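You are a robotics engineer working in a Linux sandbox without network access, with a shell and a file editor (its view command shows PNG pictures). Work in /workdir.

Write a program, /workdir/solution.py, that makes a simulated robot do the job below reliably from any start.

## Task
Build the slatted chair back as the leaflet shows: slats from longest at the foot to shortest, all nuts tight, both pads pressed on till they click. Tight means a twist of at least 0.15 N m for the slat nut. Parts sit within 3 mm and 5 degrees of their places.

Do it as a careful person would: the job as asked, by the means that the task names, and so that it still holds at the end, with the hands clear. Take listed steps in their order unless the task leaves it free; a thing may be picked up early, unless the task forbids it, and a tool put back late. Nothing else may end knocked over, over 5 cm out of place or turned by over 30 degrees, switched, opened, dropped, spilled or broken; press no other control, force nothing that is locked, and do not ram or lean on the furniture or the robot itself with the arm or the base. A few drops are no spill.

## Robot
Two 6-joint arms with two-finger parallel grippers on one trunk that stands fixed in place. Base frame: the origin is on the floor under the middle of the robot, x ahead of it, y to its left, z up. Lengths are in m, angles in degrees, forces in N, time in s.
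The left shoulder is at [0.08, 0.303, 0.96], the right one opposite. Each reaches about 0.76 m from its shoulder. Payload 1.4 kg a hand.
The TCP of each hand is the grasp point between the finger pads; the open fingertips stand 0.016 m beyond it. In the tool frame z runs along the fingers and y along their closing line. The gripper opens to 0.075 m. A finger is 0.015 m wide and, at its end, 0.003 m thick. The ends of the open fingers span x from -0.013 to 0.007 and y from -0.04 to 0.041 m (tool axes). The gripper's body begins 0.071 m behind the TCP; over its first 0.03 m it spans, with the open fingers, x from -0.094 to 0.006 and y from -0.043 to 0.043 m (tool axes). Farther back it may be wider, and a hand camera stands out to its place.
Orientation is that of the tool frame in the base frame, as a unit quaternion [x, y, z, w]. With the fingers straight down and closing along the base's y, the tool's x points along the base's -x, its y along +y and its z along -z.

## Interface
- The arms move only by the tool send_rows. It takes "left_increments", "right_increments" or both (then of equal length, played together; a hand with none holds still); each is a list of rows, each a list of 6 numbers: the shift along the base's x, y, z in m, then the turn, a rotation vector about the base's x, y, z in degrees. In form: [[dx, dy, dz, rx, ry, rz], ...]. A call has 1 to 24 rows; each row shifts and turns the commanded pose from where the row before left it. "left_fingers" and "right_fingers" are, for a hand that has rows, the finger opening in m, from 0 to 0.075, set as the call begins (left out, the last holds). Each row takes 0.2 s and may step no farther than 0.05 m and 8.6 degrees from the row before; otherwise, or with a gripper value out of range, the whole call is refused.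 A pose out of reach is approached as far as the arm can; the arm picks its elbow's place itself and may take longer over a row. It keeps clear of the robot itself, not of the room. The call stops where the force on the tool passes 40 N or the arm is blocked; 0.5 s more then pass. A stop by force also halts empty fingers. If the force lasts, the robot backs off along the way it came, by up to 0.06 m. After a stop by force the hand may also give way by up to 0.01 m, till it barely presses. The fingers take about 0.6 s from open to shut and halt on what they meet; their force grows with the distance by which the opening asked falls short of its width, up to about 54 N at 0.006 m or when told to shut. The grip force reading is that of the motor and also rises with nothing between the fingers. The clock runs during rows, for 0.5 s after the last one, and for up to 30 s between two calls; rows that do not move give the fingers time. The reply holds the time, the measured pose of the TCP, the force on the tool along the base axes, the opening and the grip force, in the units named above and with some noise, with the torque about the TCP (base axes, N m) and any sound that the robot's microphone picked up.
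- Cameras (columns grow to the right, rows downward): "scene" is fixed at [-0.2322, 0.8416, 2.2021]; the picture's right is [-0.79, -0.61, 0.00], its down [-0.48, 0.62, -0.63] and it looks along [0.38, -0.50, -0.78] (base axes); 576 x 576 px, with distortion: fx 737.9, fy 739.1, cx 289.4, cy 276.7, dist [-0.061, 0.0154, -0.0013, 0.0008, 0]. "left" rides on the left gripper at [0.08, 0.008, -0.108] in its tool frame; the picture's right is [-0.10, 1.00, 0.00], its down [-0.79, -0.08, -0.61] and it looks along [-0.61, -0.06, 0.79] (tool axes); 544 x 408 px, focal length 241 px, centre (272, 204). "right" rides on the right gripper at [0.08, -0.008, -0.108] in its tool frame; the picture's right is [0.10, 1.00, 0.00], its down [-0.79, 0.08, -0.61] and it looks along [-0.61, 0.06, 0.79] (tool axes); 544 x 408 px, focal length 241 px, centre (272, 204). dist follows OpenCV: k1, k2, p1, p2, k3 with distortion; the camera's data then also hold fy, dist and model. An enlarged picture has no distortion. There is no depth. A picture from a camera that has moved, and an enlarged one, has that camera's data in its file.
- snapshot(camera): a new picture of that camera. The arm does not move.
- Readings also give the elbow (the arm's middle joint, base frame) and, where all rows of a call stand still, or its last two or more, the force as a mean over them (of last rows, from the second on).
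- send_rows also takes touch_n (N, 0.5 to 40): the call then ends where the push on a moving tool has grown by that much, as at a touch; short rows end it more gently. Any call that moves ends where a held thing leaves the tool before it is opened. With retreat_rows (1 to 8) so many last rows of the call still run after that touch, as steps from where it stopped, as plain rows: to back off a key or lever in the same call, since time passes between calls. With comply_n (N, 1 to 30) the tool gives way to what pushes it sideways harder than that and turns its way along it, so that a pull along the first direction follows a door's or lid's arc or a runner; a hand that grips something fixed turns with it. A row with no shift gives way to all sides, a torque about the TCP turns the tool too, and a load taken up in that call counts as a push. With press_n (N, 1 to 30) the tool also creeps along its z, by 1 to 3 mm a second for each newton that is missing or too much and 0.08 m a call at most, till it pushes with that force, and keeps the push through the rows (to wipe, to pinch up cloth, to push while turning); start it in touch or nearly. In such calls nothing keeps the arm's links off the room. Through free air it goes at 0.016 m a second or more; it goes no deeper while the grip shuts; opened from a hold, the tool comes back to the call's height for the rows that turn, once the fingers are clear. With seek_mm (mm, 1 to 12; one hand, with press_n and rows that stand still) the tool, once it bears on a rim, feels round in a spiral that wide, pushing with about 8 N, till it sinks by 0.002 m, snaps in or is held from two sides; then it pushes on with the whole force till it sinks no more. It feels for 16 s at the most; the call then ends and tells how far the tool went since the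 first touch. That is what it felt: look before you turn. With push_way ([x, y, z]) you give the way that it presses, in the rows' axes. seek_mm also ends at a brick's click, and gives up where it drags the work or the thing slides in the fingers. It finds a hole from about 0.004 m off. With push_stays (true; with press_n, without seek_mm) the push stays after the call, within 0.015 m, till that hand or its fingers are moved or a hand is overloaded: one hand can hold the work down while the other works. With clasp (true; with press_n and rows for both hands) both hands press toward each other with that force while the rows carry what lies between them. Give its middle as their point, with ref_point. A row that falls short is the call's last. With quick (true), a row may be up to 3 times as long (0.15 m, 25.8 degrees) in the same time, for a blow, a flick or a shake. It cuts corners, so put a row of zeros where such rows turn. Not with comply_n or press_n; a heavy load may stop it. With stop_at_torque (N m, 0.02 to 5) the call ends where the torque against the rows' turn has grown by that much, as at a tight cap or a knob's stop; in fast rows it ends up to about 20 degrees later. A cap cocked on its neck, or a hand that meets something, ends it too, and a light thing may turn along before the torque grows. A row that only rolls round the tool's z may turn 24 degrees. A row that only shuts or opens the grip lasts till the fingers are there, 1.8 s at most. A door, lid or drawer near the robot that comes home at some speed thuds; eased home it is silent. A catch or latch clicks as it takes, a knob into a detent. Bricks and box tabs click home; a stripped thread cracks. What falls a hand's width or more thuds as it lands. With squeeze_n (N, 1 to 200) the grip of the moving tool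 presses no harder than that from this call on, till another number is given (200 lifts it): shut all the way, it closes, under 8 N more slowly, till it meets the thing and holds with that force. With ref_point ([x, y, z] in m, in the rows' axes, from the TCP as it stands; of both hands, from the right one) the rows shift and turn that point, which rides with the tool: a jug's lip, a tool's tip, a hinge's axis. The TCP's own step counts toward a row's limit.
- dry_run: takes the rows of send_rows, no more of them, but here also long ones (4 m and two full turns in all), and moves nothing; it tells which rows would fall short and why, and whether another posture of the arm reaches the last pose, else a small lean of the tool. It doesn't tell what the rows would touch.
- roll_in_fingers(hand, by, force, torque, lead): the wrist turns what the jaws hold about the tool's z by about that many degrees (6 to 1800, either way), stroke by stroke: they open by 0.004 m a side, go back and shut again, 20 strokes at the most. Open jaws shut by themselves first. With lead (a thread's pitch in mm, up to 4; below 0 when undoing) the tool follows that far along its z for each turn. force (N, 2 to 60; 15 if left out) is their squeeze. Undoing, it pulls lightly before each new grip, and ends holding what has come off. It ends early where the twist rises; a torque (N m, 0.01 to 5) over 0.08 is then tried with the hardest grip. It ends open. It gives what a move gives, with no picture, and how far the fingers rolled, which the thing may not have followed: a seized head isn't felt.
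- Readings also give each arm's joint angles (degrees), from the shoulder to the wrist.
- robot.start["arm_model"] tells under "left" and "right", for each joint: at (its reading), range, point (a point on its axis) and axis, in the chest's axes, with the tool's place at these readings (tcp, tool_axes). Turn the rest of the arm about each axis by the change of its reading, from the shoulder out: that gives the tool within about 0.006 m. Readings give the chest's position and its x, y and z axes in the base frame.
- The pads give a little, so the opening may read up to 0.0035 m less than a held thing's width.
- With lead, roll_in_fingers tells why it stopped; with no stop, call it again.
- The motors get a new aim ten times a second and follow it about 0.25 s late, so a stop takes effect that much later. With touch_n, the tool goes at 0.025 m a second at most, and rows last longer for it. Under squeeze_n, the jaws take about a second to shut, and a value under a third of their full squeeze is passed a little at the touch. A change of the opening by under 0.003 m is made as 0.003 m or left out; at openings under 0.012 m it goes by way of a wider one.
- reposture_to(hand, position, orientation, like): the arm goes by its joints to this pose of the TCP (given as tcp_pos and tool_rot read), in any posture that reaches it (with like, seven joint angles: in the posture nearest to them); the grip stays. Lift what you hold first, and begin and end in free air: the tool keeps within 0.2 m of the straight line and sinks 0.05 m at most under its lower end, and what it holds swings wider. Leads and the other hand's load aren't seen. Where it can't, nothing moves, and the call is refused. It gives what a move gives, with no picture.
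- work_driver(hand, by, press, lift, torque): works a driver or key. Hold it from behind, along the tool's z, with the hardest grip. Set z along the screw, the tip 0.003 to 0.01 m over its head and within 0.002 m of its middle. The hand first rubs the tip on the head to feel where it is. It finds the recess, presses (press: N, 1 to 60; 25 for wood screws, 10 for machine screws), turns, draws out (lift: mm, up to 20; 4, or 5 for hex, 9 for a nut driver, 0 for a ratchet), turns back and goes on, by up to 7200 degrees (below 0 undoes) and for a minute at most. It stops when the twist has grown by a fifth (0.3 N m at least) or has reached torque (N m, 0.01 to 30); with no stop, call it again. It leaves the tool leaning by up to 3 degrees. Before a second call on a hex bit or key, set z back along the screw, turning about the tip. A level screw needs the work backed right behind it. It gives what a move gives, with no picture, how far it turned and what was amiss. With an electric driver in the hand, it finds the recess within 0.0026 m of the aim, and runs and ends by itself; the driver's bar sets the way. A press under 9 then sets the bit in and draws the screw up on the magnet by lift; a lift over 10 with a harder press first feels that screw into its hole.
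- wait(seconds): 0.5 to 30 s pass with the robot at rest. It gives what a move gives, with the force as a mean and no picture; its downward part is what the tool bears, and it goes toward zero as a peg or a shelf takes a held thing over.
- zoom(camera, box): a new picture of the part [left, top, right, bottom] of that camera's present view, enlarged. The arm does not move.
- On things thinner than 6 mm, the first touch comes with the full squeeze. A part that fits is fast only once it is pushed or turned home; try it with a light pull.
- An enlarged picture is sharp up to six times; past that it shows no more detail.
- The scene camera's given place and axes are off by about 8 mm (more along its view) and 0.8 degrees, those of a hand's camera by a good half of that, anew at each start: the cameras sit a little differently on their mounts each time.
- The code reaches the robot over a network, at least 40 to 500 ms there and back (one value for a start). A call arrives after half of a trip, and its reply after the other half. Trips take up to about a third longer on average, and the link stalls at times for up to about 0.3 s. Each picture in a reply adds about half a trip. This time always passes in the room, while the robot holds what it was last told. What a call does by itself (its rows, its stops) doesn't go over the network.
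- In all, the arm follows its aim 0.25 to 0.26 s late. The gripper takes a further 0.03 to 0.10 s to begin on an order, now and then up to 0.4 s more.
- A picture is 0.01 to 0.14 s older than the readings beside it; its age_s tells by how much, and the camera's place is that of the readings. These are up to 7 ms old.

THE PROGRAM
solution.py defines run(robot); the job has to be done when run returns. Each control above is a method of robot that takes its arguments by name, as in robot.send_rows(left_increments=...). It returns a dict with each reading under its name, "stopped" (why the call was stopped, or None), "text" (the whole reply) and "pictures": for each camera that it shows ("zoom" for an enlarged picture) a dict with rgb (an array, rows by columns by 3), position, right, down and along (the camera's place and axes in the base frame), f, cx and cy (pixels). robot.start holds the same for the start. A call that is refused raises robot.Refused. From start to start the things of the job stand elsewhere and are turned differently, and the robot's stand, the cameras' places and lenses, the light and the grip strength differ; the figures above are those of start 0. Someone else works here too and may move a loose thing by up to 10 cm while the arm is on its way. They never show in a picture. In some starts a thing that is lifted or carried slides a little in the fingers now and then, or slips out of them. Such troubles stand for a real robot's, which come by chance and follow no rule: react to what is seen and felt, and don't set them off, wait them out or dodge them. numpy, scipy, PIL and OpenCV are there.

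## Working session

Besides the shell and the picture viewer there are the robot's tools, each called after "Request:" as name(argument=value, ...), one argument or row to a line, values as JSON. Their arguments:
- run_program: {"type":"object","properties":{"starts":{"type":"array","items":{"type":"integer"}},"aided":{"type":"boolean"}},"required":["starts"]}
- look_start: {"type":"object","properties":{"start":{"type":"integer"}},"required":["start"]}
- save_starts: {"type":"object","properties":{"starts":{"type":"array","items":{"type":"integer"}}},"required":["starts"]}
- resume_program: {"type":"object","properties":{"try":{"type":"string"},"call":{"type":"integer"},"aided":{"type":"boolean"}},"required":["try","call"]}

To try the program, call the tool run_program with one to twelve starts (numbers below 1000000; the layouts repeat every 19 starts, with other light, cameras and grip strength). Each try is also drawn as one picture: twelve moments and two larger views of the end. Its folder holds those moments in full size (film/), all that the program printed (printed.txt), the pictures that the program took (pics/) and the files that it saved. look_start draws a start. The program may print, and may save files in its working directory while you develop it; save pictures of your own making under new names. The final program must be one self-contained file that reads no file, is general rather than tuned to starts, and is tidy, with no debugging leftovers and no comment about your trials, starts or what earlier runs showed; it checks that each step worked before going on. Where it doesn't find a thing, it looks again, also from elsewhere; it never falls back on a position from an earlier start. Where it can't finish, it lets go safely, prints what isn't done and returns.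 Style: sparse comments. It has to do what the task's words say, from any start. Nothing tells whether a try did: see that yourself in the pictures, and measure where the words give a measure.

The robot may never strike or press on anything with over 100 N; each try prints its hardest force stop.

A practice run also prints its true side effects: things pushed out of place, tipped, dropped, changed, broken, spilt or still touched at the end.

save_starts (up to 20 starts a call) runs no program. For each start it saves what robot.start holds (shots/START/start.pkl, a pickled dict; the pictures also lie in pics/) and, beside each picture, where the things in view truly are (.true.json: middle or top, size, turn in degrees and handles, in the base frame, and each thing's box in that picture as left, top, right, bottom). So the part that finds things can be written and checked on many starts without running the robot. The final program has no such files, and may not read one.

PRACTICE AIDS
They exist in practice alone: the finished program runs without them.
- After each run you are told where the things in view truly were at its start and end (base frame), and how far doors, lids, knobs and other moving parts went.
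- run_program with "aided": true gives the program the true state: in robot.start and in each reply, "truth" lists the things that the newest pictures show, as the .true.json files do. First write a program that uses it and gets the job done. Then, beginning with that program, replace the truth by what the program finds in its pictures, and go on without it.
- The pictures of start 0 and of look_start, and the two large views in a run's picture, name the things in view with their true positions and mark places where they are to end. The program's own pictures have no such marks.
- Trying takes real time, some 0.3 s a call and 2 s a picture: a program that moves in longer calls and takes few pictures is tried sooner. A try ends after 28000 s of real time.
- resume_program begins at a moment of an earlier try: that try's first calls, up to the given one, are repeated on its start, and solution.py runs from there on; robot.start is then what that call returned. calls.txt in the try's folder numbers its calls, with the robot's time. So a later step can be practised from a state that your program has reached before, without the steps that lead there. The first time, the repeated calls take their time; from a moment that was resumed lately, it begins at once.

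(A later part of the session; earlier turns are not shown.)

```bash
cd /workdir; cat src/g_job.py | head -420
```

```text
def cheapest(options):
    return min(options, key=lambda option: option[0], default=(np.inf, None, None))


def righted(grip):
    """The attitude of the tool in which a part with this grip stands most nearly upright."""
    normal = grip[:3, 2]
    tilt = np.arctan2(-normal[0], -normal[2]) / DEG
    return down(0, np.clip(tilt, -16, 27), np.clip(np.arcsin(normal[1]) / DEG, -18, 18))


class Job(Bench):
    def __init__(self, robot):
        super().__init__(robot)
        self.steps, self.done = leaflet(), []
        self.waiting, self.shunned, self.failures = None, [], 0
        self.random = np.random.default_rng(0)

    def seat(self, step):
        return self.spine @ self.fitted.get(step.base, np.eye(4)) @ step.seat

    def holding(self, arm, T, width, margin, but=None):
        """The effort of the tool pose T, unless the hand would touch the assembly there."""
        effort = arm.effort(T, margin)
        if effort < np.inf:
            points = move(T, hand_points(width))
            if any(shape.touches(move(inv(U), points), .3) for shape, U in self.things(but)):
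                return np.inf
        return effort

    def placing(self, arm, kind, grip, place, margin=2):
        """The easiest way to put a held part at place: its effort and the part's pose."""
        options = []
        for yaw in range(0, 360, kind.period):
            T = place @ turn(z=yaw) @ inv(grip)
            effort = self.holding(arm, T, kind.width(grip) + 8, margin)
            if effort < np.inf:
                effort += arm.effort(shift(z=25) @ T, margin)
            options.append((effort, place @ turn(z=yaw)))
        return cheapest(options)

    def seating(self, arm, step, grip, margin=2):
        return self.placing(arm, step.kind, grip, self.seat(step), margin)

    def best_pick(self, kind, T, then, view=None, limit=np.inf):
        """The cheapest way to take a part at T, counting then(arm, grip) for what follows: cost, arm, tool pose, grip."""
        best = limit, None, None, None
        grips = [(cost + self.failures * self.random.random(), tool, grip) for cost, tool, grip in kind.grips(T)]
        for (cost, tool, grip), arm in itertools.product(sorted(grips, key=lambda entry: entry[0]), self.arms):
            opening = kind.width(grip) + 16
            if cost < best[0]:
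                cost += self.holding(arm, tool, opening, 1)
            if cost < best[0] and view:
                cost += 8 * self.crowding(view, kind, T, tool, opening)
            if cost < best[0]:
                best = cheapest([best, (cost + then(arm, grip), arm, tool, grip)])
        return best

    def crowding(self, view, kind, T, tool, opening):
        """How much of the room that the fingertips need is not seen to be free."""
        P = move(tool, np.array([(x, side * (opening / 2 + y), 16) for side in (-1, 1) for x in (-8, 0, 8) for y in (-3, 1, 5)]) * MM)
        (table, seen), (board, _) = view.probe('table', P), view.probe('board', P)
        taken = 1 - np.maximum(table, board * (P[:, 2] > self.table + 10 * MM))
        seen &= ~view.hidden(P, [(kind.shape, T)])
        return np.where(seen, taken, .1).mean()

    def onward(self, step):
        """The places where the part can wait, each with the cost of taking it from there to its seat."""
        found = []
        for rest in step.rests:
            T, corners = self.spine @ rest, ring(*step.kind.size, min(step.kind.size) / 4, 5) * MM
            if not any(shape.touches(move(inv(U) @ T, corners), 1) for shape, U in self.things()):
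                cost, arm, *_ = self.best_pick(step.kind, T, lambda arm, grip: 2 * self.seating(arm, step, grip)[0], limit=9)
                found += [(cost, rest)] if arm else []
        return found

    def relaying(self, arm, step, grip, onward, margin=2):
        return cheapest((cost + effort, inv(self.spine) @ T) for cost, rest in onward
                        for effort, T in [self.placing(arm, step.kind, grip, self.spine @ rest, margin)])

    def plan(self, step, T, view):
        """The best hand and grip for a part at T, with a change of grip on the way if that is needed."""
        kind = step.kind
        best = self.best_pick(kind, T, lambda arm, grip: 2 * self.seating(arm, step, grip)[0], view)
        if best[0] > 9:
            onward = self.onward(step)
            best = cheapest([best, self.best_pick(kind, T, lambda arm, grip: 5 + self.relaying(arm, step, grip, onward)[0], view)])
        if best[0] > 18:
            best = cheapest([best, self.best_pick(kind, T, lambda arm, grip: 15 + slope(righted(grip) @ grip) / 4, view)])
        return best

    def parts_in(self, arm, wide, kind, glimpsed=None):
        """Yields the loose parts of this kind in a wide picture just taken; those half in sight go to glimpsed."""
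        alike = [(step.kind.shape, self.spine @ T) for step, T in self.fitted.items() if step.kind.colour == kind.colour]
        taken = [T for _, T in alike] + self.shunned
        for T in patches(wide, kind, self.table, 10, alike + [(SPINE.shape, self.spine)] * (kind.colour == SPINE.colour)):
            T, found = centred(wide, kind, T) if kind in SLATS else T, None
            if any(norm((T - U)[:2, 3]) < .02 for U in taken):
                continue
            if colour_match(wide, kind, T, self.things(), 0) > (.35 if kind is NUT else .5):
                views = [wide, arm.zoom(wide, (T @ shift(z=8))[:3, 3], min(70, kind.size[0] + 10))]
                found = recognise(views, kind, T, 12, self.things(), fresh=True)
            if found and all(norm((found.T - U)[:2, 3]) > .012 for U in taken):
                yield found.T
            elif glimpsed is not None and not wide.shows(outline(T, *kind.size)) and colour_match(wide, kind, T) > .5:
                glimpsed.append(T)

    def sightings(self, kind):
        """Yields loose parts of this kind with the picture that shows them, looking farther and farther afield."""
        if self.waiting is not None:
            rest, self.waiting = self.waiting, None
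            yield self.spine @ rest, None
        side, size = (1, (340, 240)) if kind in SLATS else (-1, (200, 260))
        start = self.origin + [0, .33 * side] if self.last_seen is None else self.last_seen
        spots = [self.origin + [x, y] for x in (-.07, .1) for y in np.arange(-.45, .5, .18)]
        areas = [outline(pose(p=[*spot, self.table]), *size) for spot in [start] + sorted(spots, key=lambda spot: norm(spot - start))]
        followed = []
        while areas:
            area, glimpsed = areas.pop(0), []
            arm = self.arms[int(area[:, 1].mean() < 0)]
            wide = self.look_over(arm, area, (.17, .22, .27), fingers=0)
            for T in self.parts_in(arm, wide, kind, glimpsed) if wide else ():
                yield T, wide
            for T in glimpsed[1::-1]:
                if all(norm((T - U)[:2, 3]) > .05 for U in followed):
                    followed.append(T)
                    areas.insert(0, outline(T, *np.add(kind.size, 50)))

    def pick(self, step):
        kind = step.kind
        for T, view in self.sightings(kind):
            _, arm, tool, grip = self.plan(step, T, view)
            if arm:
                break
        else:
            self.shunned.clear()
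            raise Trouble(f'no {kind.name} is to be seen within reach')
        for _ in range(4):
            self.travel(arm, tool, fingers=kind.width(grip) + 16)
            looker, views = arm, arm.look((T @ shift(z=8))[:3, 3], min(55, kind.size[0] + 5))
            found = recognise(views, kind, T, 8, self.things())
            parts = [found.T] if found else list(self.parts_in(arm, views[0], kind))
            if not parts:
                self.shunned.append(T)
                raise Trouble(f'the {kind.name} is not where it was')
            T = min(parts, key=lambda part: norm((part - T)[:2, 3]))
            _, arm, tool, grip = self.plan(step, T, views[0])
            if not arm:
                self.shunned.append(T)
                raise Trouble(f'there is no way to take the {kind.name}')
            if found and arm is looker and norm(gap(tool, arm.tool())[3:]) < 30 * DEG:
                break
        else:
            self.travel(arm, tool, fingers=kind.width(grip) + 16)
        self.last_seen = T[:2, 3]
        self.grasp(arm, kind, tool, kind.width(grip))
        arm.held, arm.grip, self.last_seen = kind, grip, None
        return arm

    def grasp(self, arm, kind, tool, width):
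        above = shift(z=22) @ tool
        self.go(arm, above if arm.joints(above) is not None else self.raised(arm, tool), fingers=width + 16)
        self.go(arm, tool, speed=8)
        arm.settle(tool, 1.5)
        if arm.tool()[2, 3] > tool[2, 3] + 3.5 * MM:
            raise Trouble(f'the fingers do not get down beside the {kind.name}')
        arm.rest(2, fingers=0, squeeze_n=kind.squeeze)
        if not -5 < arm.width - width < 3:
            arm.rest(2, fingers=width + 16)
            raise Trouble(f'the fingers did not close on the {kind.name}')

    def release(self, arm):
        arm.held = None
        arm.rest(2, fingers=arm.width + 10)
        self.rise(arm, still=5)

    def pull_spine(self):
        """Draw the spine towards the robot, so that both hands reach its posts."""
        far = self.spine[0, 3] / MM - 322
        if far < 15:
            return
        view = self.look_over(self.right, outline(shift(-far / 2 - 30) @ self.spine, 380, far + 60))
        rim = move(self.spine, np.c_[np.r_[-170, -140, POSTS, 160], np.r_[-50, -50, [-28] * 5], np.zeros(7)] * MM)
        for far in np.arange(far, 0, -10):
            table, seen = view.probe('table', move(shift(-far - 12), rim))
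            if seen.sum() > 3 and table[seen].mean() > .7:
                break
        options = []
        for x in POSTS[:3] + 40:
            T = self.spine @ shift(x)
            options.append(self.best_pick(SPINE, T, lambda arm, grip: abs(x) / 30 + arm.effort(shift(-far - 8) @ T @ inv(grip), 1)))
        _, arm, tool, _ = cheapest(options)
        if not arm:
            raise Trouble('the spine is out of reach')
        hold = inv(self.spine) @ tool
        self.travel(arm, self.spine @ hold, fingers=75)
        self.see_spine(arm, [arm.snapshot()])
        self.grasp(arm, SPINE, self.spine @ hold, SPINE.size[1])
        hold = inv(self.spine) @ arm.tool()
        self.go(arm, shift(-far - 8, 0, 2) @ self.spine @ hold, speed=10, free=False)
        self.spine = arm.tool() @ inv(hold)
        self.go(arm, arm.tool(), free=False)
        self.release(arm)
        self.see_spine(arm, [arm.snapshot()], (10, 30))

    def sight(self, arm, step):
        """Look at the held part and at what it is to go onto."""
        views = arm.look((arm.tool() @ arm.grip @ shift(z=3))[:3, 3], 45 if step.kind is PAD else 32)
        self.see_grip(arm, views)
        self.see_spine(arm, views)
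        if step.base:
            others = self.things(step.base) + [(arm.held.shape, arm.tool() @ arm.grip)]
            found = fit(views, step.base.kind.shape, self.spine @ self.fitted[step.base], spread(self.spine, 1.5, np.array([1, 1, 2])), others)
            if found.score > .5:
                self.fitted[step.base] = inv(self.spine) @ found.T

    def lower(self, arm, T):
        """Set the held part down with the tool at T and let go; returns where it stands."""
        self.go(arm, shift(z=12) @ T)
        self.go(arm, shift(z=-1.5) @ T, speed=5, free=False)
        place = arm.tool() @ arm.grip
        self.release(arm)
        return place

    def relay(self, arm, step, rest):
        """Put the part down on the assembly, from where a hand can take it better."""
        self.travel(arm, self.spine @ rest @ inv(arm.grip))
        self.sight(arm, step)
        self.waiting = inv(self.spine) @ self.lower(arm, self.spine @ rest @ inv(arm.grip))

    def put_down(self, arm):
        """Set the held part on a free spot of the table, as nearly upright as the hand can."""
        R, (length, width) = righted(arm.grip), arm.held.size
        drop = min(arm.held.shape.lowest(R @ arm.grip), move(R, hand_points(arm.width))[:, 2].min())
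        room = np.mgrid[-length / 2 - 25:length / 2 + 26:5, -width / 2 - 30:width / 2 + 31:5, 0:1].reshape(3, -1).T * MM
        spots = sorted(itertools.product(np.arange(.28, .5, .02), np.arange(0, .62, .02) * arm.side, range(-90, 91, 30)),
                       key=lambda spot: abs(norm(spot[:2] - arm.chain.point[0, :2]) - .33) + abs(spot[2]) / 3000)
        for middle in (.32, .5, .14):
            view = self.look_over(arm, outline(pose(p=[.35, middle * arm.side, self.table]), 200, 260), (.17, .22))
            for x, y, yaw in spots if view else ():
                place = pose(p=[x, y, self.table]) @ turn(z=yaw)
                T = pose(p=-drop * UP) @ place @ R
                if (np.prod(view.probe('table', move(place, room)), 0).min() > .4
                        and self.holding(arm, T, arm.width + 30, 3) + arm.effort(shift(z=25) @ T, 3) < 2):
                    self.travel(arm, T)
                    self.last_seen = self.lower(arm, T)[:2, 3]
                    return
        raise Trouble(f'there is nowhere to put the {arm.held.name} down')

    def fetch(self, step):
        """Returns the hand that holds the part in such a way that it can seat it."""
        for _ in range(5):
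            arm = next((arm for arm in self.arms if arm.held), None) or self.pick(step)
            self.rise(arm, still=4)
            self.see_grip(arm, arm.look((arm.tool() @ arm.grip)[:3, 3], 45 if step.kind is PAD else 32))
            if self.seating(arm, step, arm.grip, .5 + min(self.failures, 2))[0] < np.inf:
                return arm
            cost, rest, *_ = self.relaying(arm, step, arm.grip, self.onward(step), 0)
            if cost < np.inf:
                self.relay(arm, step, rest)
            else:
                self.put_down(arm)
        raise Trouble(f'no hand can bring the {step.kind.name} to its seat')

    def insert(self, arm, step):
        """Bring the held part over its post and lower it until it has gone on."""
        spin = inv(self.seat(step)) @ self.seating(arm, step, arm.grip, .5)[1]

        def place(height):
            return shift(z=step.travel + height) @ self.seat(step) @ spin

        def tool(height):
            return place(height) @ inv(arm.grip)
        self.travel(arm, tool(0))
        self.sight(arm, step)
        self.go(arm, tool(20))
        hover, deeper, height = 4, 0, 20
        for _ in range(9):
            self.go(arm, tool(hover + 8))
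            self.go(arm, tool(hover), speed=4, still=4, free=False)
            self.sight(arm, step)
            height = (arm.tool() @ arm.grip - place(0))[2, 3] / MM
            if -3.3 < height < deeper + 1.5 and hover < 8:
                hover += 2.5
                continue
            if height > -3.3:
                ray = (arm.tool() @ arm.grip - arm.camera())[:3, 3]
                arm.land(place(-.8), inv(arm.tool()) @ pose(p=-ray / ray[2] * deeper * MM) @ arm.tool() @ arm.grip)
            self.go(arm, tool(-9), speed=3, free=False)
            self.sight(arm, step)
            height = (arm.tool() @ arm.grip - place(0))[2, 3] / MM
            if not -3.3 < height < 5:
                break
            deeper = height + .8
        if height > -3.3:
            raise Trouble(f'the {step.kind.name} does not go on')
        if not step.proud:
            self.go(arm, tool(-step.travel - 3), speed=4, free=False)

    def sits(self, step, proud):
        """Look, if need be from several sides, whether the part sits at its seat or up to proud mm above it."""
        arm = min(self.arms, key=lambda arm: norm((arm.tool() - self.seat(step))[:2, 3]))
        for look in range(3):
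            if look or norm((arm.tool() - self.seat(step))[:2, 3]) > .05:
                arm = self.look_from(self.seat(step), look)
            views = arm.look((self.seat(step) @ shift(z=6))[:3, 3], 45 if step.kind is PAD else 32)
            self.see_spine(arm, views, loose=[(step.kind.shape, self.seat(step) @ shift(z=proud))], but=step)
            found = recognise(views, step.kind, self.seat(step) @ shift(z=proud), 3 + 3 * look, self.things(step))
            for place in [self.seat(step) @ shift(z=z) for z in range(proud, -1, -2)] if found else []:
                off, ray = (found.T - place)[:3, 3], unit((place - views[0].T)[:3, 3])
                if (abs(off @ ray) < 10 * MM and norm(np.cross(off, ray)) < (2.3 + proud / 6) * MM
                        and slope(inv(place) @ found.T) < 4.5 + 1.5 * proud):
                    self.fitted[step], self.waiting = inv(self.spine) @ pose(p=-(off @ ray) * ray) @ found.T, None
                    return True
            if found:
                self.waiting = inv(self.spine) @ found.T
        return False

    def look_from(self, place, side):
        """Bring an open hand over the place, turned to one of three sides; returns its arm."""
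        options = []
        for arm, yaw, tilt in itertools.product(self.arms, range(-90, 91, 15), (0, 10, 20)):
            T = pose(p=[*place[:2, 3], self.table + .11]) @ down(yaw, tilt)
            options.append((arm.effort(T, 2) + abs(yaw - (0, 60, -60)[side]) / 15 + tilt / 10, arm, T))
        _, arm, T = cheapest(options)
        self.travel(arm, T, fingers=75)
        return arm

    def at_nut(self, step, yaw, lift=0):
        return pose(p=self.seat(step)[:3, 3]) @ shift(z=6 + lift) @ down(yaw) @ shift(z=-16)

    def stroke(self, step):
        """The hand that turns the nut farthest in one go, and the yaws that it passes."""
        options = []
        for arm in self.arms:
            def reached(yaw):
                return all(arm.joints(self.at_nut(step, yaw, lift), margin=3) is not None for lift in (0, 12))
            x, y = self.seat(step)[:2, 3] - arm.chain.point[0, :2]
            for fine, yaws in itertools.groupby(np.arctan2(y, x) / DEG + np.arange(120, -121, -8), reached):
                yaws = np.array(list(yaws))
                if fine and len(yaws) > 8:
                    options.append((15 * norm((arm.tool() - self.seat(step))[:2, 3]) - len(yaws), arm, yaws))
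        if not options:
            raise Trouble('no hand can turn the nut')
        return cheapest(options)[1:]

    def twist(self, arm, step, start, angles, **options):
        """Turn the hand clockwise round the stud by these angles from the pose start; False if it ends early."""
        axis, path = pose(p=self.seat(step)[:3, 3]), [arm.q]
        for angle in angles:
            q = arm.joints(axis @ shift(z=-angle / 250) @ turn(z=-angle) @ inv(axis) @ start, path[-1])
            path += [] if q is None else [q]
        return len(path) > 1 and arm.follow(path[1:], free=False, **options)

    def feels_tight(self, arm, step, idle):
        start = arm.tool()
        for angle in range(3, 37, 3):
            if not self.twist(arm, step, start, [angle], still=2) or (angle > 9 and arm.torque < idle + .07):
                return False
            if arm.torque > idle + .25:
                return True
        return False

    def tighten(self, step):
        """Screw the nut down stroke by stroke, until the wrist feels that it is tight."""
        (arm, yaws), idle = self.stroke(step), [.05]
        self.travel(arm, self.at_nut(step, yaws[0]), fingers=38)
        for _ in range(36):
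            self.see_spine(arm, [arm.snapshot()])
            if (arm.tool() - self.at_nut(step, 0))[2, 3] > 25 * MM:
                self.go(arm, self.at_nut(step, yaws[0], 14))
            self.go(arm, self.at_nut(step, yaws[0]), speed=6)
            arm.settle(self.at_nut(step, yaws[0]), 1)
            arm.rest(1, fingers=0, squeeze_n=32)
            if not 21 < arm.width < 28:
                raise Trouble('the fingers did not close on the nut')
            turned = self.twist(arm, step, arm.tool(), yaws[0] - yaws[1:], speed=42, still=0, stop_at_torque=.3)
            if turned and arm.torque < np.median(idle) + .12:
                idle.append(arm.torque)
                back = [self.at_nut(step, yaws[0] - short, 11) for short in (25, 0)]
                self.go(arm, shift(z=11) @ arm.tool(), *back, fingers=38, wait=2, speed=110, still=4, quick=True, free=False)
                continue
            tight = self.feels_tight(arm, step, np.median(idle))
            self.release(arm)
            if tight and self.sits(step, 0):
                return
            self.travel(arm, self.at_nut(step, yaws[0]), fingers=38)
        raise Trouble('the nut does not get tight')

    def pointing(self, arm, spot):
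        """The tool pose that sets the shut fingertips on a spot of the assembly."""
        options = []
        for yaw, tilt in itertools.product(range(-40, 41, 10), (0, 5, 10)):
            T = pose(p=(self.spine @ spot)[:3, 3]) @ down(yaw, tilt) @ shift(z=-16)
            options.append((abs(yaw) / 45 + (tilt / 10) ** 2 + arm.effort(T, 2) + arm.effort(shift(z=-45) @ T, 0), T))
        cost, T = cheapest(options)
        if cost == np.inf:
            raise Trouble(f'the {arm.name} hand does not reach')
        return T

    def touch(self, arm, spot):
        self.see_spine(arm, [arm.snapshot()])
        self.go(arm, shift(z=13) @ self.pointing(arm, spot))
        self.go(arm, shift(z=-3) @ self.pointing(arm, spot), speed=5, free=False)

    def click(self, step):
        """Press the pad home with the left hand while the right one keeps the spine from tipping."""
        pad = self.fitted[step] @ shift(z=29)
        bar = shift(POSTS[2] + 40, -12 * np.sign(pad[1, 3]), BAR_TOP)
        self.travel(self.right, self.pointing(self.right, bar), fingers=0)
        self.touch(self.right, bar)
        self.right.press(18)
        self.go(self.left, shift(z=28) @ self.pointing(self.left, pad), fingers=0, still=5)
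        self.touch(self.left, pad)
        self.left.press(34, until_click=True)
        self.go(self.left, shift(z=22) @ self.pointing(self.left, pad), still=0)
        self.rise(self.right)
        if not self.link.clicks:
```

```bash
cd /workdir; sed -n 420,500p src/g_job.py; cat src/f_job.py
```

```text
        if not self.link.clicks:
            raise Trouble('the pad does not click')

    def mount(self, step):
        if step not in self.fitted:
            arm = self.fetch(step)
            self.link.clicks = 0
            self.insert(arm, step)
            self.fitted[step] = inv(self.spine) @ self.seat(step)
            self.release(arm)
        if not self.sits(step, step.proud):
            del self.fitted[step]
            self.last_seen = self.seat(step)[:2, 3]
            raise Trouble(f'the {step.kind.name} does not sit on its seat')
        if step.kind is NUT:
            self.tighten(step)
        if step.kind is PAD and not self.link.clicks:
            self.click(step)
        self.done.append(step)

    def recover(self):
        """Get both hands clear and, if the spine was lost from sight, find it again."""
        for arm in self.arms:
            self.rise(arm) if arm.held else self.release(arm)
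        if self.lost:
            arm = min(self.arms, key=lambda arm: (bool(arm.held), -arm.side * self.spine[1, 3]))
            for height in (.17, .25):
                with contextlib.suppress(Trouble):
                    view = self.look_over(arm, outline(self.spine, 400, 200), (height,)) or arm.snapshot()
                    return self.see_spine(arm, [view], (10, 30, 110))
            self.spine, self.lost = self.search_spine(arm)[1].T, False

    def attempt(self, action, *arguments):
        for self.failures in range(7):
            try:
                if self.failures:
                    self.recover()
                return action(*arguments)
            except Trouble as trouble:
                print(f'Trying again: {trouble}.')
        raise Trouble('it went wrong too often')

    def build(self):
        self.attempt(self.calibrate)
        self.attempt(self.pull_spine)
        for step in self.steps:
            self.attempt(self.mount, step)

    def leave(self):
        """Put down whatever is still held, and draw both hands back."""
        for arm in self.arms:
            with contextlib.suppress(Trouble):
                if arm.held:
                    self.put_down(arm)
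            with contextlib.suppress(Trouble):
                if arm.held:
                    arm.go(pose(p=UP * (self.table - arm.tool()[2, 3])) @ arm.tool(), speed=5, free=False, touch_n=8)
                self.release(arm)
                self.park(arm)


def run(robot):
    job = Job(robot)
    try:
        job.build()
    except Trouble as trouble:
        print(f'Giving up: {trouble}.')
    finally:
        job.leave()
        missing = [step.name for step in job.steps if step not in job.done]
        print(f'Not done: {", ".join(missing)}.' if missing else 'The chair back is built.')


CLEAR = 68


def outline(T, length, width):
    return move(T, ring(length, width, 1, 10, n=2) * MM)


class Bench:
    """Moves the hands over the table and keeps track of what stands on it."""

    def __init__(self, robot):
        self.link = Link(robot)
        self.arms = self.left, self.right = self.link.arms
        self.spine, self.origin, self.table, self.fitted = None, None, .74, {}
        self.lost, self.last_seen = False, None

    def things(self, but=None):
        """The spine and what is on it, as shapes with their poses."""
        parts = [(step.kind.shape, self.spine @ T) for step, T in self.fitted.items() if step is not but]
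        return [(SPINE.shape, self.spine)] + parts

    def raised(self, arm, T):
        """The tool pose T at a height where the hand and its load pass over everything, drawn in if need be."""
        lowest = (T @ shift(z=16))[2, 3] - 3 * MM
        if arm.held:
            lowest = min(lowest, (T @ arm.grip)[2, 3])
        clear = CLEAR + 26 * any(step.kind is PAD for step in self.fitted)
        T = pose(p=UP * max(0, self.table + clear * MM - lowest)) @ T
        inward = unit(np.r_[arm.chain.point[0, :2] - T[:2, 3], 0])
        return next((U for d in range(0, 80, 4) if arm.joints(U := pose(p=inward * d * MM) @ T) is not None), T)

    def go(self, arm, *poses, **options):
        arrived = arm.go(*poses, **options)
        if arm.held and arm.width < arm.held.size[1] - 8:
            name, arm.held, self.last_seen = arm.held.name, None, arm.tool()[:2, 3]
            raise Trouble(f'the {name} slipped out of the {arm.name} hand')
        if not arrived:
            raise Trouble(f'the {arm.name} arm was stopped on its way')

    def rise(self, arm, still=0, **options):
        here = arm.tool()
        high, halfway = self.raised(arm, here), shift(z=18) @ here
        if high[2, 3] > here[2, 3] + 6 * MM:
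            poses = [halfway, high] if high[2, 3] > halfway[2, 3] and arm.joints(halfway) is not None else [high]
            self.go(arm, *poses, still=still, **options)
        if arm.astray:
            arm.reset()

    def travel(self, arm, T, still=5, **options):
        other = self.arms[arm is self.left]
        if norm((other.tool() - T)[:2, 3]) < .36 or other.tool()[1, 3] * other.side < .22:
            self.park(other)
        self.rise(arm)
        self.go(arm, self.raised(arm, T), still=still, **options)

    def park(self, arm):
        self.rise(arm)
        self.go(arm, pose(p=[.22, .58 * arm.side, np.clip(arm.tool()[2, 3], .88, .93)]) @ down(50 * arm.side), still=0)

    def look_over(self, arm, points, heights=(.17,), **options):
        """A wide picture from high up, with the points as clear of the fingers as can be; None if out of reach."""
        choices, middle = [], points.mean(0)
        for yaw, tilt, lean in itertools.product(range(-90, 91, 45), (0, 10, 20), (-8, 0, 8)):
            R = down(yaw, tilt, lean)
            eye = R @ arm.eye
            ray = eye[:3, :3] @ [0, -.42, 1]
            for height, back in itertools.product(heights, (0, .04, .08, .14)):
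                p = middle - eye[:3, 3] + ray * (self.table + height + eye[2, 3] - middle[2]) / ray[2]
                T = pose(p=p + back * unit(np.r_[arm.chain.point[0, :2] - p[:2], 0])) @ R
                P = move(inv(T @ arm.eye), points)
                worst = np.maximum(np.abs(P[:, 0]) / P[:, 2], np.abs(P[:, 1] / P[:, 2] + .44) / .34).max()
                choices.append((max(worst, .85) + abs(yaw) / 900 + abs(lean) / 200 + tilt / 400 + back + height, T))
        for _, T in sorted(choices, key=lambda choice: choice[0]):
            if T[0, 3] > .2 and arm.joints(T, margin=4) is not None:
                self.travel(arm, T, **options)
                return arm.snapshot()
        return None

    def search_spine(self, arm, **options):
        spots = [(.41, 0), (.48, .04), (.34, .04), (.41, -.1), (.41, .12), (.54, 0), (.27, 0)]
        places = [self.spine] * (self.spine is not None) + [pose(p=[*spot, self.table]) @ turn(z=90) for spot in spots]
        for place in places:
            view = self.look_over(arm, outline(place, 400, 130), **options)
            if found := view and find_spine(view, self.table):
                return view, found
        raise Trouble('the spine is not to be seen')

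    def calibrate(self):
        self.park(self.left)
        self.park(self.right)
        calibration = None
        for arm in self.arms:
            arm.errors = Arm.USUAL.copy()
        for arm in self.arms:
            view, found = self.search_spine(arm, fingers=40)
            calibration = calibration or Calibration(self.arms, found.T)
            calibration.add(arm, view, found)
            self.spine, self.table = calibration.spine, calibration.spine[2, 3]
            views, candidates = [], self.viewpoints(arm)
            while candidates and len(views) < 16 and calibration.count(arm) < 11:
                doubts = [calibration.doubt(arm, q) for q in candidates]
                k = int(np.argmax([np.linalg.slogdet(P + spread(np.eye(3), .5, .12))[1] for P in doubts]))
                self.go(arm, arm.tool(candidates.pop(k)), still=5)
                view, P = arm.snapshot(), doubts[k] + spread(np.eye(3), 1, .3)
                views.append(view)
                guess = slide(view, SPINE.shape, [calibration.spine], min(30, 3 * np.trace(P[:3, :3]) ** .5 / MM))
                found = fit([view], SPINE.shape, (guess or [calibration.spine])[0], 4 * P, (), (8, 5, 3, 2, 1))
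                if found := found if found.score > .62 else find_spine(view, self.table):
                    calibration.add(arm, view, found)
            if calibration.count(arm) < 8:
                raise Trouble('the views of the spine do not agree')
            fit_fingers(arm, [arm.zoom(view, (arm.tool() @ shift(z=4))[:3, 3], 30)] + views)
        self.spine, self.table = calibration.spine, calibration.spine[2, 3]
        self.origin = self.spine[:2, 3].copy()

    def viewpoints(self, arm):
        """Joint angles of many different poses from which the camera sees most of the spine."""
        random, found = np.random.default_rng(1), []
        landmarks = move(self.spine, np.c_[np.r_[POSTS, -160], np.zeros(5), np.full(5, 20)] * MM)
        for _ in range(4000):
            offset = random.uniform([-.2, -.12, .115], [.02, .3, .19]) * [1, arm.side, 1]
            T = pose(p=self.spine[:3, 3] + offset) @ down(*random.uniform([-110, -12, -10], [110, 28, 10]))
            P = move(inv(T @ arm.eye), landmarks)
            in_sight = (np.abs(P[:, 0]) < P[:, 2]) & (P[:, 1] > -.72 * P[:, 2]) & (P[:, 1] < 0)
            if in_sight.sum() > 3 and T[0, 3] > .22 and (q := arm.joints(T, margin=4)) is not None:
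                found.append(q)
            if len(found) == 50:
                break
        return found

    def see_spine(self, arm, views, reaches=(4, 30), loose=(), but=None):
        """Take the spine's pose afresh from these pictures: by its own edges, or else with all that is on it."""
        loose = list(loose) + ([(arm.held.shape, arm.tool() @ arm.grip)] if arm.held else [])
        whole = Group([(shape, inv(self.spine) @ T) for shape, T in self.things(but)])
        flat = pose(p=[*self.spine[:2, 3], self.table]) @ turn(z=heading(self.spine))
        for reach, (shape, others) in itertools.product(reaches, ((SPINE.shape, self.things(but)[1:] + loose), (whole, loose))):
            yaws = range(-9, 10, 3) if reach < 50 else range(-24, 25, 4)
            guesses = [flat] if reach < 5 else slide(views[0], shape, [flat @ turn(z=yaw) for yaw in yaws], reach, others)
            prior = spread(np.eye(3), np.array([reach, reach, 2]), np.array([.4, .4, reach / 4]))
            found = max((fit(views, shape, pose(p=[*T[:2, 3], self.table]) @ turn(z=heading(T)), prior, others,
                             (9,) * (reach > 50) + (5, 3, 1.5, 1)) for T in guesses[:3]), key=lambda f: f.score, default=None)
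            if found and found.score > (.55 if reach < 5 else .62) and found.count > 80:
                self.spine, self.lost = found.T, False
                return
        self.lost = True
        raise Trouble('the spine is not where it was')

    def see_grip(self, arm, views):
        """Take the held part's pose in the fingers afresh from these pictures."""
        kind, tool = arm.held, arm.tool()
        views = views if kind in SLATS else views[-1:]
        fits, spins = [], (0, -15, 15) if kind is NUT else (0,)
        rolls = [(roll, swing) for roll in range(-20, 21, 10) for swing in range(-36, 37, 6)]
        for reach, turns, sway in ((8, [(0, 0)], (2, 1.5 if kind is PAD else 8)), (22, rolls, (6, 8))):
            prior = spread(tool, np.array([4, .8, 4]), np.array([*sway, 10 if kind is NUT else 1.5]))
            guesses = [tool @ shift(z=8) @ turn(*way) @ shift(z=-8) @ arm.grip @ turn(z=spin) for way in turns for spin in spins]
            guesses = guesses[:3] * (reach < 10) + slide(views[-1], kind.shape, guesses, reach)[:reach // 5]
            fits += [fit(views, kind.shape, guess, prior, self.things(), (4, 2.5, 1.5, 1)) for guess in guesses]
            found = max(fits, key=lambda f: f.score)
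            if found.score > .68:
                break
        if found.score < .5:
            raise Trouble(f'the {kind.name} is not to be seen in the {arm.name} hand')
        spin = round(heading(inv(found.T) @ tool @ arm.grip) / kind.period) * kind.period
        arm.grip = inv(tool) @ found.T @ turn(z=spin)
```

```bash
cd /workdir; cat src/e_parts.py
```

```text
@dataclass(eq=False)
class Kind:
    """A sort of part; lengths in mm.

    centre is the height at which it is gripped; middle and rest are the usual heights of its outline and its bottom
    above the table. It looks the same when turned by period, and may come to lie at one of its slopes.
    The fingers close along one of its yaws, and their tips stay one of tips above its lowest point.
    """
    name: str
    shape: Shape
    colour: str
    size: tuple
    centre: float
    middle: float
    rest: float
    period: int
    slopes: tuple = ()
    squeeze: float = 200
    yaws: tuple = (0, 180)
    leans: tuple = (0,)
    tips: tuple = (2.5,)

    def width(self, grip):
        return self.size[int(abs(grip[1, 0]) < .7)]

    def tumbled(self, T):
        """The poses about T in which it may lie when it is not flat."""
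        ways, spins = ((0, 180), (0,)) if self.size[0] > 100 else (range(0, 360, 30), (0, self.period / 2))
        return [T @ shift(z=self.centre) @ turn(z=way) @ turn(x=angle) @ turn(z=spin) @ shift(z=-self.centre)
                for angle in self.slopes for way in ways for spin in spins]

    def grips(self, T):
        """The ways to take it at T: a cost, the tool pose, and its pose in the tool frame once the fingers are shut."""
        centred, floor = T @ shift(z=self.centre), self.shape.lowest(T)
        for yaw, lean, tips in itertools.product(self.yaws, self.leans, self.tips):
            across = (T @ turn(z=yaw))[:3, 1]
            rise = np.arcsin(np.clip(across[2], -1, 1)) / DEG
            lean, way = np.clip(rise + lean, -18, 18), np.arctan2(-across[0], across[1]) / DEG
            if abs(lean - rise) > 25:
                continue
            squared = nudge(centred, np.r_[0, 0, 0, turn(z=way)[:3, 0] * (lean - rise) * DEG]) @ shift(z=-self.centre)
            squared[2, 3] += max(0, floor - self.shape.lowest(squared))
            for tilt in TILTS:
                R = down(way, tilt, lean)
                dip = 6 * np.sin(abs(tilt) * DEG) + (self.width(inv(R) @ T) / 2 + 7) * np.sin(abs(lean) * DEG)
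                depth = min(self.centre - tips, ((centred[2, 3] - floor) / MM - tips - dip) / -R[2, 2])
                tool = pose(p=centred[:3, 3]) @ R @ shift(z=depth - 16)
                grip = inv(tool) @ squared
                cost = (tilt ** 2 + (180 - slope(grip)) ** 2) / 600 + abs(lean - rise) / 6 + abs(lean) / 12
                yield cost + (tips - self.tips[0]) / 4, tool, grip


TILTS = (0, 8, -8, 15, -16, 21, 27)
SPINE = Kind('spine', spine_shape(), 'grey', (363, 56), 8, 14, 0, 360, leans=(0, -5, 5), tips=(4,))
BUFFER = Kind('buffer', buffer_shape(), 'black', (36, 32), 6, 11, 3, 180, (25, 50, 90), 20, (0, 90, 180, 270))
NUT = Kind('nut', nut_shape(), 'grey', (25, 25), 9, 24, 13, 45, (25, 51, 90), 30, range(0, 360, 45), (0, -5, 5), (3.5,))
PAD = Kind('pad', pad_shape(), 'black', (74, 52), 15, 27, 9, 180, (20, 40), 30, leans=range(-15, 16, 3), tips=(3,))
SLATS = [Kind(f'{name} slat', slat_shape(length, keys), 'teal', (length, 40), 3.3, 32, 21, 180, (20, 40), tips=(-4, .7))
         for name, length, keys in (('extra long', 320, (-KEY_AT, KEY_AT)), ('long', 284, ()), ('medium', 248, ()),
                                    ('short', 212, ()))]


@dataclass(eq=False)
class Step:
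    """One part and its seat on the spine, or on the part of the step base.

    The part meets its post travel mm above the seat and, until it is fastened, stands proud mm above it.
    rests are places on the spine where it can wait for a new grip.
    """
    name: str
    kind: Kind
    seat: np.ndarray
    travel: float
    rests: list
    proud: int = 0
    base: 'Step' = None


def leaflet():
    slat, nut, pad = BAR_TOP + BUFFER_HEIGHT, BAR_TOP + BUFFER_HEIGHT + SLAT_HEIGHT + 1, KEY_FOOT + 1

    def on_slats(places, out, rise, yaw):
        incline = (bow(out + 20) - bow(out - 20)) / 40 / DEG
        return [shift(x, 0, slat + SLAT_HEIGHT) @ turn(z=90 * way) @ shift(out, 0, rise) @ turn(y=-incline) @ turn(z=yaw)
                for x in places for way in (-1, 1)]
    on_bar = [shift(x + 40, 0, BAR_TOP) @ turn(z=yaw) for x in POSTS[:3] for yaw in (0, 90)]
    on_foot = [shift(-161, 0, FOOT_TOP) @ turn(z=90)]
    across_slats = on_slats(POSTS[1:3] + 40, 43, 1, 90)
    buffers = [Step(f'buffer {k + 1}', BUFFER, shift(x, 0, BAR_TOP), POST_TOP - BAR_TOP, on_bar) for k, x in enumerate(POSTS)]
    slats = [Step(kind.name, kind, shift(x, 0, slat) @ turn(z=90), POST_TOP - slat, on_foot) for kind, x in zip(SLATS, POSTS)]
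    nuts = [Step(f'nut {k + 1}', NUT, shift(x, 0, nut), STUD_TOP - nut, on_slats(POSTS[1:], 36, .2, 0), 6) for k, x in enumerate(POSTS)]
    pads = [Step(f'pad {k + 1}', PAD, shift(x, 0, pad), KEY_TOP - pad, across_slats, 2, slats[0])
            for k, x in enumerate((KEY_AT, -KEY_AT))]
    return buffers + slats + nuts + pads


def recognise(views, kind, T, reach, others=(), fresh=False):
    """The best fit of a part within about reach mm of T, or None; fresh if T comes from its colour alone."""
    long = kind.size[0] > 100

    def best_of(guesses, height, tilt):
        prior = spread(np.eye(3), np.array([reach, reach, height]), np.array([tilt, tilt, 10]))
        fits = [fit(views, kind.shape, guess, prior, others, (5, 3, 1.5, 1)) for guess in guesses]
        return max((f for f in fits if f.count > 60 and f.score > (.6 if long else .68)
                    and ((f.score > .72 and not fresh) or colours_agree(views, kind, f.T, others, .7 * (not fresh)))),
                   key=lambda f: f.score, default=None)
    yaws = range(0, kind.period, 15) if kind is NUT or (fresh and not long) else (-2, 0, 2) if fresh else (0,)
    guesses = [T] + slide(views[not long], kind.shape, [T @ turn(z=yaw) for yaw in yaws], reach, others)[:3]
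    best = best_of(guesses, *((8, 2 if long else 8) if fresh else (4, 1 if long else 4)))
    if fresh and not (best and best.score > .8):
        tumbled = best_of(slide(views[not long], kind.shape, kind.tumbled(T), reach, others), 8, 10)
        if tumbled and tumbled.score > (best.score + .03 if best else 0):
            best = tumbled
    if not best or slope(best.T) > 20:
        return best
    ray = (best.T - views[0].T)[:3, 3]
    flat = pose(p=ray / ray[2] * (T - best.T)[2, 3]) @ level(best.T)
    flat = fit(views, kind.shape, flat, spread(np.eye(3), np.array([reach, reach, 3]), np.array([.4, .4, 10])), others)
    return flat if flat.score > best.score - (.05 if kind is PAD else .025) else best


def find_spine(view, table):
    """The spine, wholly in sight anywhere in a wide picture, however wrong the camera's pose still is."""
    (inside, _), (outside, _) = SPINE.shape.probes

    def share(colour, points, poses):
        return np.prod(view.probe(colour, np.array([move(T, points) for T in poses])), 0).mean(1)
    guesses = [pose(p=(patch - view.T)[:3, 3] * far) @ patch @ shift(along, across) @ turn(z=yaw + end)
               for patch in patches(view, SPINE, table, 3) for far in np.arange(-.25, .16, .05)
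               for along in range(-75, 76, 15) for across in (-10, 0, 10) for yaw in (-4, 0, 4) for end in (0, 180)]
    if not guesses:
        return None
    scores = share('grey', inside, guesses) + share('table', outside, guesses)
    fits = [fit([view], SPINE.shape, guess, spread(np.eye(3), 20, 5), (), (10, 6, 4, 2, 1))
            for guess in slide(view, SPINE.shape, [guesses[k] for k in np.argsort(-scores)[:20]], 15)[:6]]
    fits = [f for f in fits if f.score > .55 and share('grey', inside, [f.T]) > .7
            and share('table', outside, [f.T]) > .55]
    return max(fits, key=lambda f: f.score, default=None)


class Calibration:
    """Finds the true kinematics of both arms, and the spine, from views of the spine."""

    def __init__(self, arms, spine):
        self.arms, self.spine, self.sights, self.misfits = arms, level(spine), [], []
        self.covariance = np.diag(np.r_[Arm.SPREAD, Arm.SPREAD, [.03] * 3, .1] ** 2)

    def add(self, arm, view, found):
        """Take in one view, unless it is at odds with all that is known so far."""
        sight = arm, view.q, view.play, inv(view.T) @ found.T
        noise = np.linalg.inv(found.information + np.eye(6)) + spread(np.eye(3), .5, .12)
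        e, J = self.jacobian(*sight)
        if e @ np.linalg.solve(J @ self.covariance @ J.T + noise, e) < 15 ** 2:
            self.sights.append((*sight, np.linalg.cholesky(np.linalg.inv(noise)).T))
            for _ in range(3):
                self.solve()

    def jacobian(self, arm, q, play, seen):
        """How the spine's place as seen, less its true place, changes with each unknown."""
        here, J, first = arm.camera(q, play) @ seen, np.zeros((6, 52)), 24 * self.arms.index(arm)
        for k, d in enumerate(np.eye(24) * 1e-5):
            J[:, first + k] = gap(arm.camera(q, play, arm.errors + d) @ seen, here) / 1e-5
        J[[0, 1, 2, 5], range(48, 52)] = -1
        return gap(here, self.spine), J

    def solve(self):
        prior = np.r_[Arm.SPREAD, Arm.SPREAD, [1] * 4] ** -2.
        pull = prior * np.r_[np.ravel([Arm.USUAL - arm.errors for arm in self.arms]), np.zeros(4)]
        terms = [(weight @ e, weight @ J) for *sight, weight in self.sights for e, J in [self.jacobian(*sight)]]
        self.misfits = np.zeros(len(terms))
        for scale in (64, 64, 32, 16, 8, 6, 4, 4):
            trust = 1 / (1 + (self.misfits / scale) ** 4)
            self.covariance = np.linalg.inv(np.diag(prior) + sum(t * J.T @ J for t, (_, J) in zip(trust, terms)))
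            step = self.covariance @ (pull - sum(t * J.T @ e for t, (e, J) in zip(trust, terms)))
            self.misfits = np.array([norm(e + J @ step) for e, J in terms])
        for k, arm in enumerate(self.arms):
            arm.errors = arm.errors + step[24 * k:24 * k + 24]
        self.spine = nudge(self.spine, np.r_[step[48:51], 0, 0, step[51]])

    def count(self, arm):
        """How many of this arm's views agree."""
        return sum(sight[0] is arm and misfit < 8 for sight, misfit in zip(self.sights, self.misfits))

    def doubt(self, arm, q):
        """Covariance of where the spine will be seen from the joint angles q."""
        _, J = self.jacobian(arm, q, arm.play, inv(arm.camera(q, arm.play)) @ self.spine)
        return J @ self.covariance @ J.T


def fit_fingers(arm, views):
    """Find the fingers in pictures that were all taken at the present opening."""
    eye = arm.mount @ nudge(np.eye(4), np.r_[0, 0, 0, arm.errors[Arm.MOUNT][3:]])
    for view in views:
        view.T = eye
        view.cover(eye, arm.width, None)
    shape, prior = fingers_shape(arm.width), spread(np.eye(3), 6, .3)
    guesses = slide(views[0], shape, [shift(*d * np.array([.6, 0, -.8])) for d in (-10, -5, 0, 5, 10)], 14)[:2]
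    found = max((fit(views, shape, guess, prior, (), (4, 2, 1)) for guess in guesses), key=lambda f: f.score)
    if found.score < .5:
        raise Trouble(f'the {arm.name} camera does not show its fingers')
    arm.eye, arm.eye_doubt = inv(found.T) @ eye, 1
```

```bash
cd /workdir; cat dev/nuts.py | head -40; python3 dev/nuts.py 33 | sed 's/ \. /./g; s/\. \./../g' | cut -c1-260 | head -60
```

```text
"""nuts.py run: one line per nut: strokes (angle turned; s=torque stop, L=left the tool, t=tested torque)"""
import sys,glob,re
for d in sorted(glob.glob(f'/workdir/runs/{int(sys.argv[1]):03d}_*')):
    cur=None; flag=''; out=[]
    for l in open(d+'/trace.txt'):
        if '=====' in l:
            name=l.split('===== ')[1].strip(); cur=name if 'nut' in name else None
            if cur and (not out or out[-1][0]!=cur): out.append([cur,''])
        if not cur: continue
        if 'torque grew' in l: flag='s'
        if 'left the tool' in l: flag='L'
        if 'TROUBLE' in l: out[-1][1]+=' !'
        m=re.search(r'twist (\w+) (\w+) by (-?\d+) w (\S+) from .*? T (\S+) .*\[\((.*)\)\]',l)
        if m:
            by,T=int(m[3]),float(m[5]); last=m[6].split('(')[-1]
            if not out[-1][1]: out[-1][1]=m[1][0]
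            out[-1][1]+= f' {flag}{by}' if flag else (' .' if T<.13 else f' .({T})') if by>60 else f'/{round(T*100)}'
            flag=''; out[-1][2:]=[last]
    for o in out: print(d.split('start')[1],o[0][-1],*o[1:])
10 1 r...........(0.27)/24/28/31 0.783, 3.0
10 2 r s183/4/2/4/4...s211/7/6/6/9.. s190/8/5/6/4 s196/3/7/3/9.s46/11/49 0.783, -46.0
10 3 r.. s207/7/3/5/6 s93/4/10/18/25/26/25/27/23/30/7.... s209/5/9/7/5 .(0.3)/30/25/25 L101/2/-2/3/-2 L99/4/1/0/2 s4/22/47 0.783, -46.0
10 4 r.... ! s182/12/13/11/11 s209/5/7/4/5.! s65/15/13/19/17/14/19/15/12.s199/8/7/3/6 s164/24/46 0.783, -90.0
11 1 l.. s208/4/1/2/2 s187/5/2/4/4.. s217/4/-1/4/4 s203/3/6/5/2..(0.4)/3/7/15/16/16 L88/2/2/1/-2 L89/1/5/2/3 L94/-1/1/1/2 s28/23/52 0.783, -45.0
11 2  !.s189/9/9/11/10/7/3 s201/5/3/3/5 s194/1/6/4/4 s206/5/4/7/7...s200/10/7/11/5 .(0.22)/24/28/34 0.783, -39.0
11 3 r.......... s56/14/29/38 0.783, -45.0
11 4 r........ s150/6/9/6/14/10 .(0.28)/28/30/30 L110/5/3/1/4 s4/23/46 0.783, 91.0
13 1 l.......... s51/26/54 0.783, -169.0
13 2  !.........s228/41 0.783, -44.0
13 3 r.........s136/30/57 0.783, -47.0
13 4 r...s203/6/5/8/4.....L172/4/0/2/0 L69/5/0/3/1 L92/2/5/4/1 L85/2/-1/4/1 L83/1/5/0/4 L83/6/2/-1/2 L88/2/1/-3/2 L83/2/-1/-2/2 L88/3/1/4/-1 L91/-2/2/6/7 L86/4/0/1/0 L75/2/0/2/2 s44/27/31 0.783, -48.0
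15 1 l...s158/5/7/3/6 s199/3/2/4/5 s195/2/6/4/3 s173/8/11/5/4.. s169/7/5/5/8 s104/24/56 0.783, -45.0
15 2 r.........s200/35 0.783, -60.0
15 3 r s178/5/4/6/5...s201/5/5/5/3.. s202/6/3/5/1.s210/1/31 0.783, -39.0
15 4 r...... s197/6/4/4/4.. s172/20/38 0.783, -135.0
16 1 l.... s196/6/7/5/6.....(0.2)/19/12/12 L73/1/4/1/5 L67/6/-1/6/4 L71/3/1/5/3 L71/4/-1/0/0 L78/0/5/6/3 L74/6/3/-1/0 L68/-1/-4/0/4 L77/2/5/2/2 L66/2/4/2/0 L67/0/3/-1/1 s25/20/51 0.783, -47.0
16 2  ! L221 s158/10/3/5/6 .(0.13)...s183/8/14/8/8....(0.17) L65/2/5/3/3 L109/5/-2/4/3 L103 L0 s26/8/41 0.783, -45.0
16 3 r..........(0.28)/27/32 0.783, -44.0
16 4 r.s195/4/3/7/8.....s179/7/4/6/8..(0.41)/40 0.783, -44.0
17 1 r.......... L170/-1/2/2/4 s10/29 0.783, -46.0
17 2 r.........s182/40 0.783, -45.0
17 3 r.........s173/19/58 0.783, -46.0
17 4 r.... s213/2/6/5/-1.s204/5/8/4/7.s189/6/5/2/5 s205/17/56 0.783, -136.0
18 1 l..........(0.16) s18/34 0.783, -45.0
18 2 r s203/5/7/4/5.. s177/3/5/8/6.s12/4/3/3/2.....L161/2/4/1/1 L87/3/3/5/2 L111/4/2/0/1 L105/0/5/5/-2 L111/1/1/4/2 L99/1/5/1/1 L99/0/1/2/3 s11/33 0.783, 133.0
18 3 r.s189/2/5/4/6...s192/8/6/6/6.s212/6/8/8/8 s181/5/5/4/4.s12/8/3/5/5 s60/18/41 0.783, 119.0
18 4  !..(0.15).. s42/-2/3/3/5.. s24/5/4/4/0 .(0.13).L231/4/0/0 s6/0/-1/1/1.s63/31 ! s16/28/48 ! s19/32 0.79, 146.0
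2 1  ! .(0.13) .(0.13) .(0.13) s151/15/6/7/14......(0.13) L79/3/-2/3/2 L71/2/2/0/-3 L69/5/4/5/2 L77/3/4/-1/3 L83/2/0/-1/3 L87/-1/-1/2/7 L74/5/1/1/4 s17/33 0.783, -43.0
2 2 r..(0.21)/12/20/20..(0.17)/14/15/15......(0.27)/31 0.783, -41.0
2 3 r.........L229/1/0/0 L96/-6/3/5/4 L110/4/2/0/1 L50/6/1/2/3 L110/5/1/4/3 L110/2/7/5/0 L111/2/7/3/-1 L109/6/1/0/3 L111/-1/1/3/4 L99/1/2/2/0 L109/3/1/1/5 s5/20/61 0.783, -45.0
2 4 r..........(0.51)/43 0.783, -46.0
4 1 l.........L233/2/2 s17/21/46 0.783, -45.0
4 2 r s198/4/7/6/7.........s98/30/64 0.783, -47.0
4 3 r..........(0.28)/47 0.783, -45.0
4 4 r.........s179/27/58 0.783, -46.0
5 1 l...s209/8/2/7/6......(0.15) L155/-1/-3/1/3 L75/5/4/0/0 L94/0/2/-1/3 s23/15/52 0.783, -175.0
5 2 r.......... L156/1/0/7/3 s23/34 0.783, -92.0
5 3 r.........s197/37 0.783, -4.0
5 4 r...... s38/4/3/8/4...s88/22/46 0.783, -46.0
9 1 l.....s202/8/3/6/1...L223/4/-1/4/2 L81/5/3/4/-1 L73/1/2/4/2 L69/2/-2/4/3 L84/2/2/2/2 L86/2/3/2/1 L76/3/3/6/3 L69/3/3/2/6 s31/20/42 0.783, -44.0
9 2  ! s212/6/6/5/3 s204/6/3/3/7........(0.26) L3 L103/0/2/0/3 s19/27/36 0.783, -44.0
9 3 r.!.....s5/4/3/5/6.... L141/6/5/1/4 L133/1/4/0/3 L94/6/1/4/2 L97/4/3/5/3 L99/5/2/3/0 L100/1/1/6/5 s8/25/54 0.783, -44.0
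9 4 r..........(0.53)/53 0.783, 1.0
```

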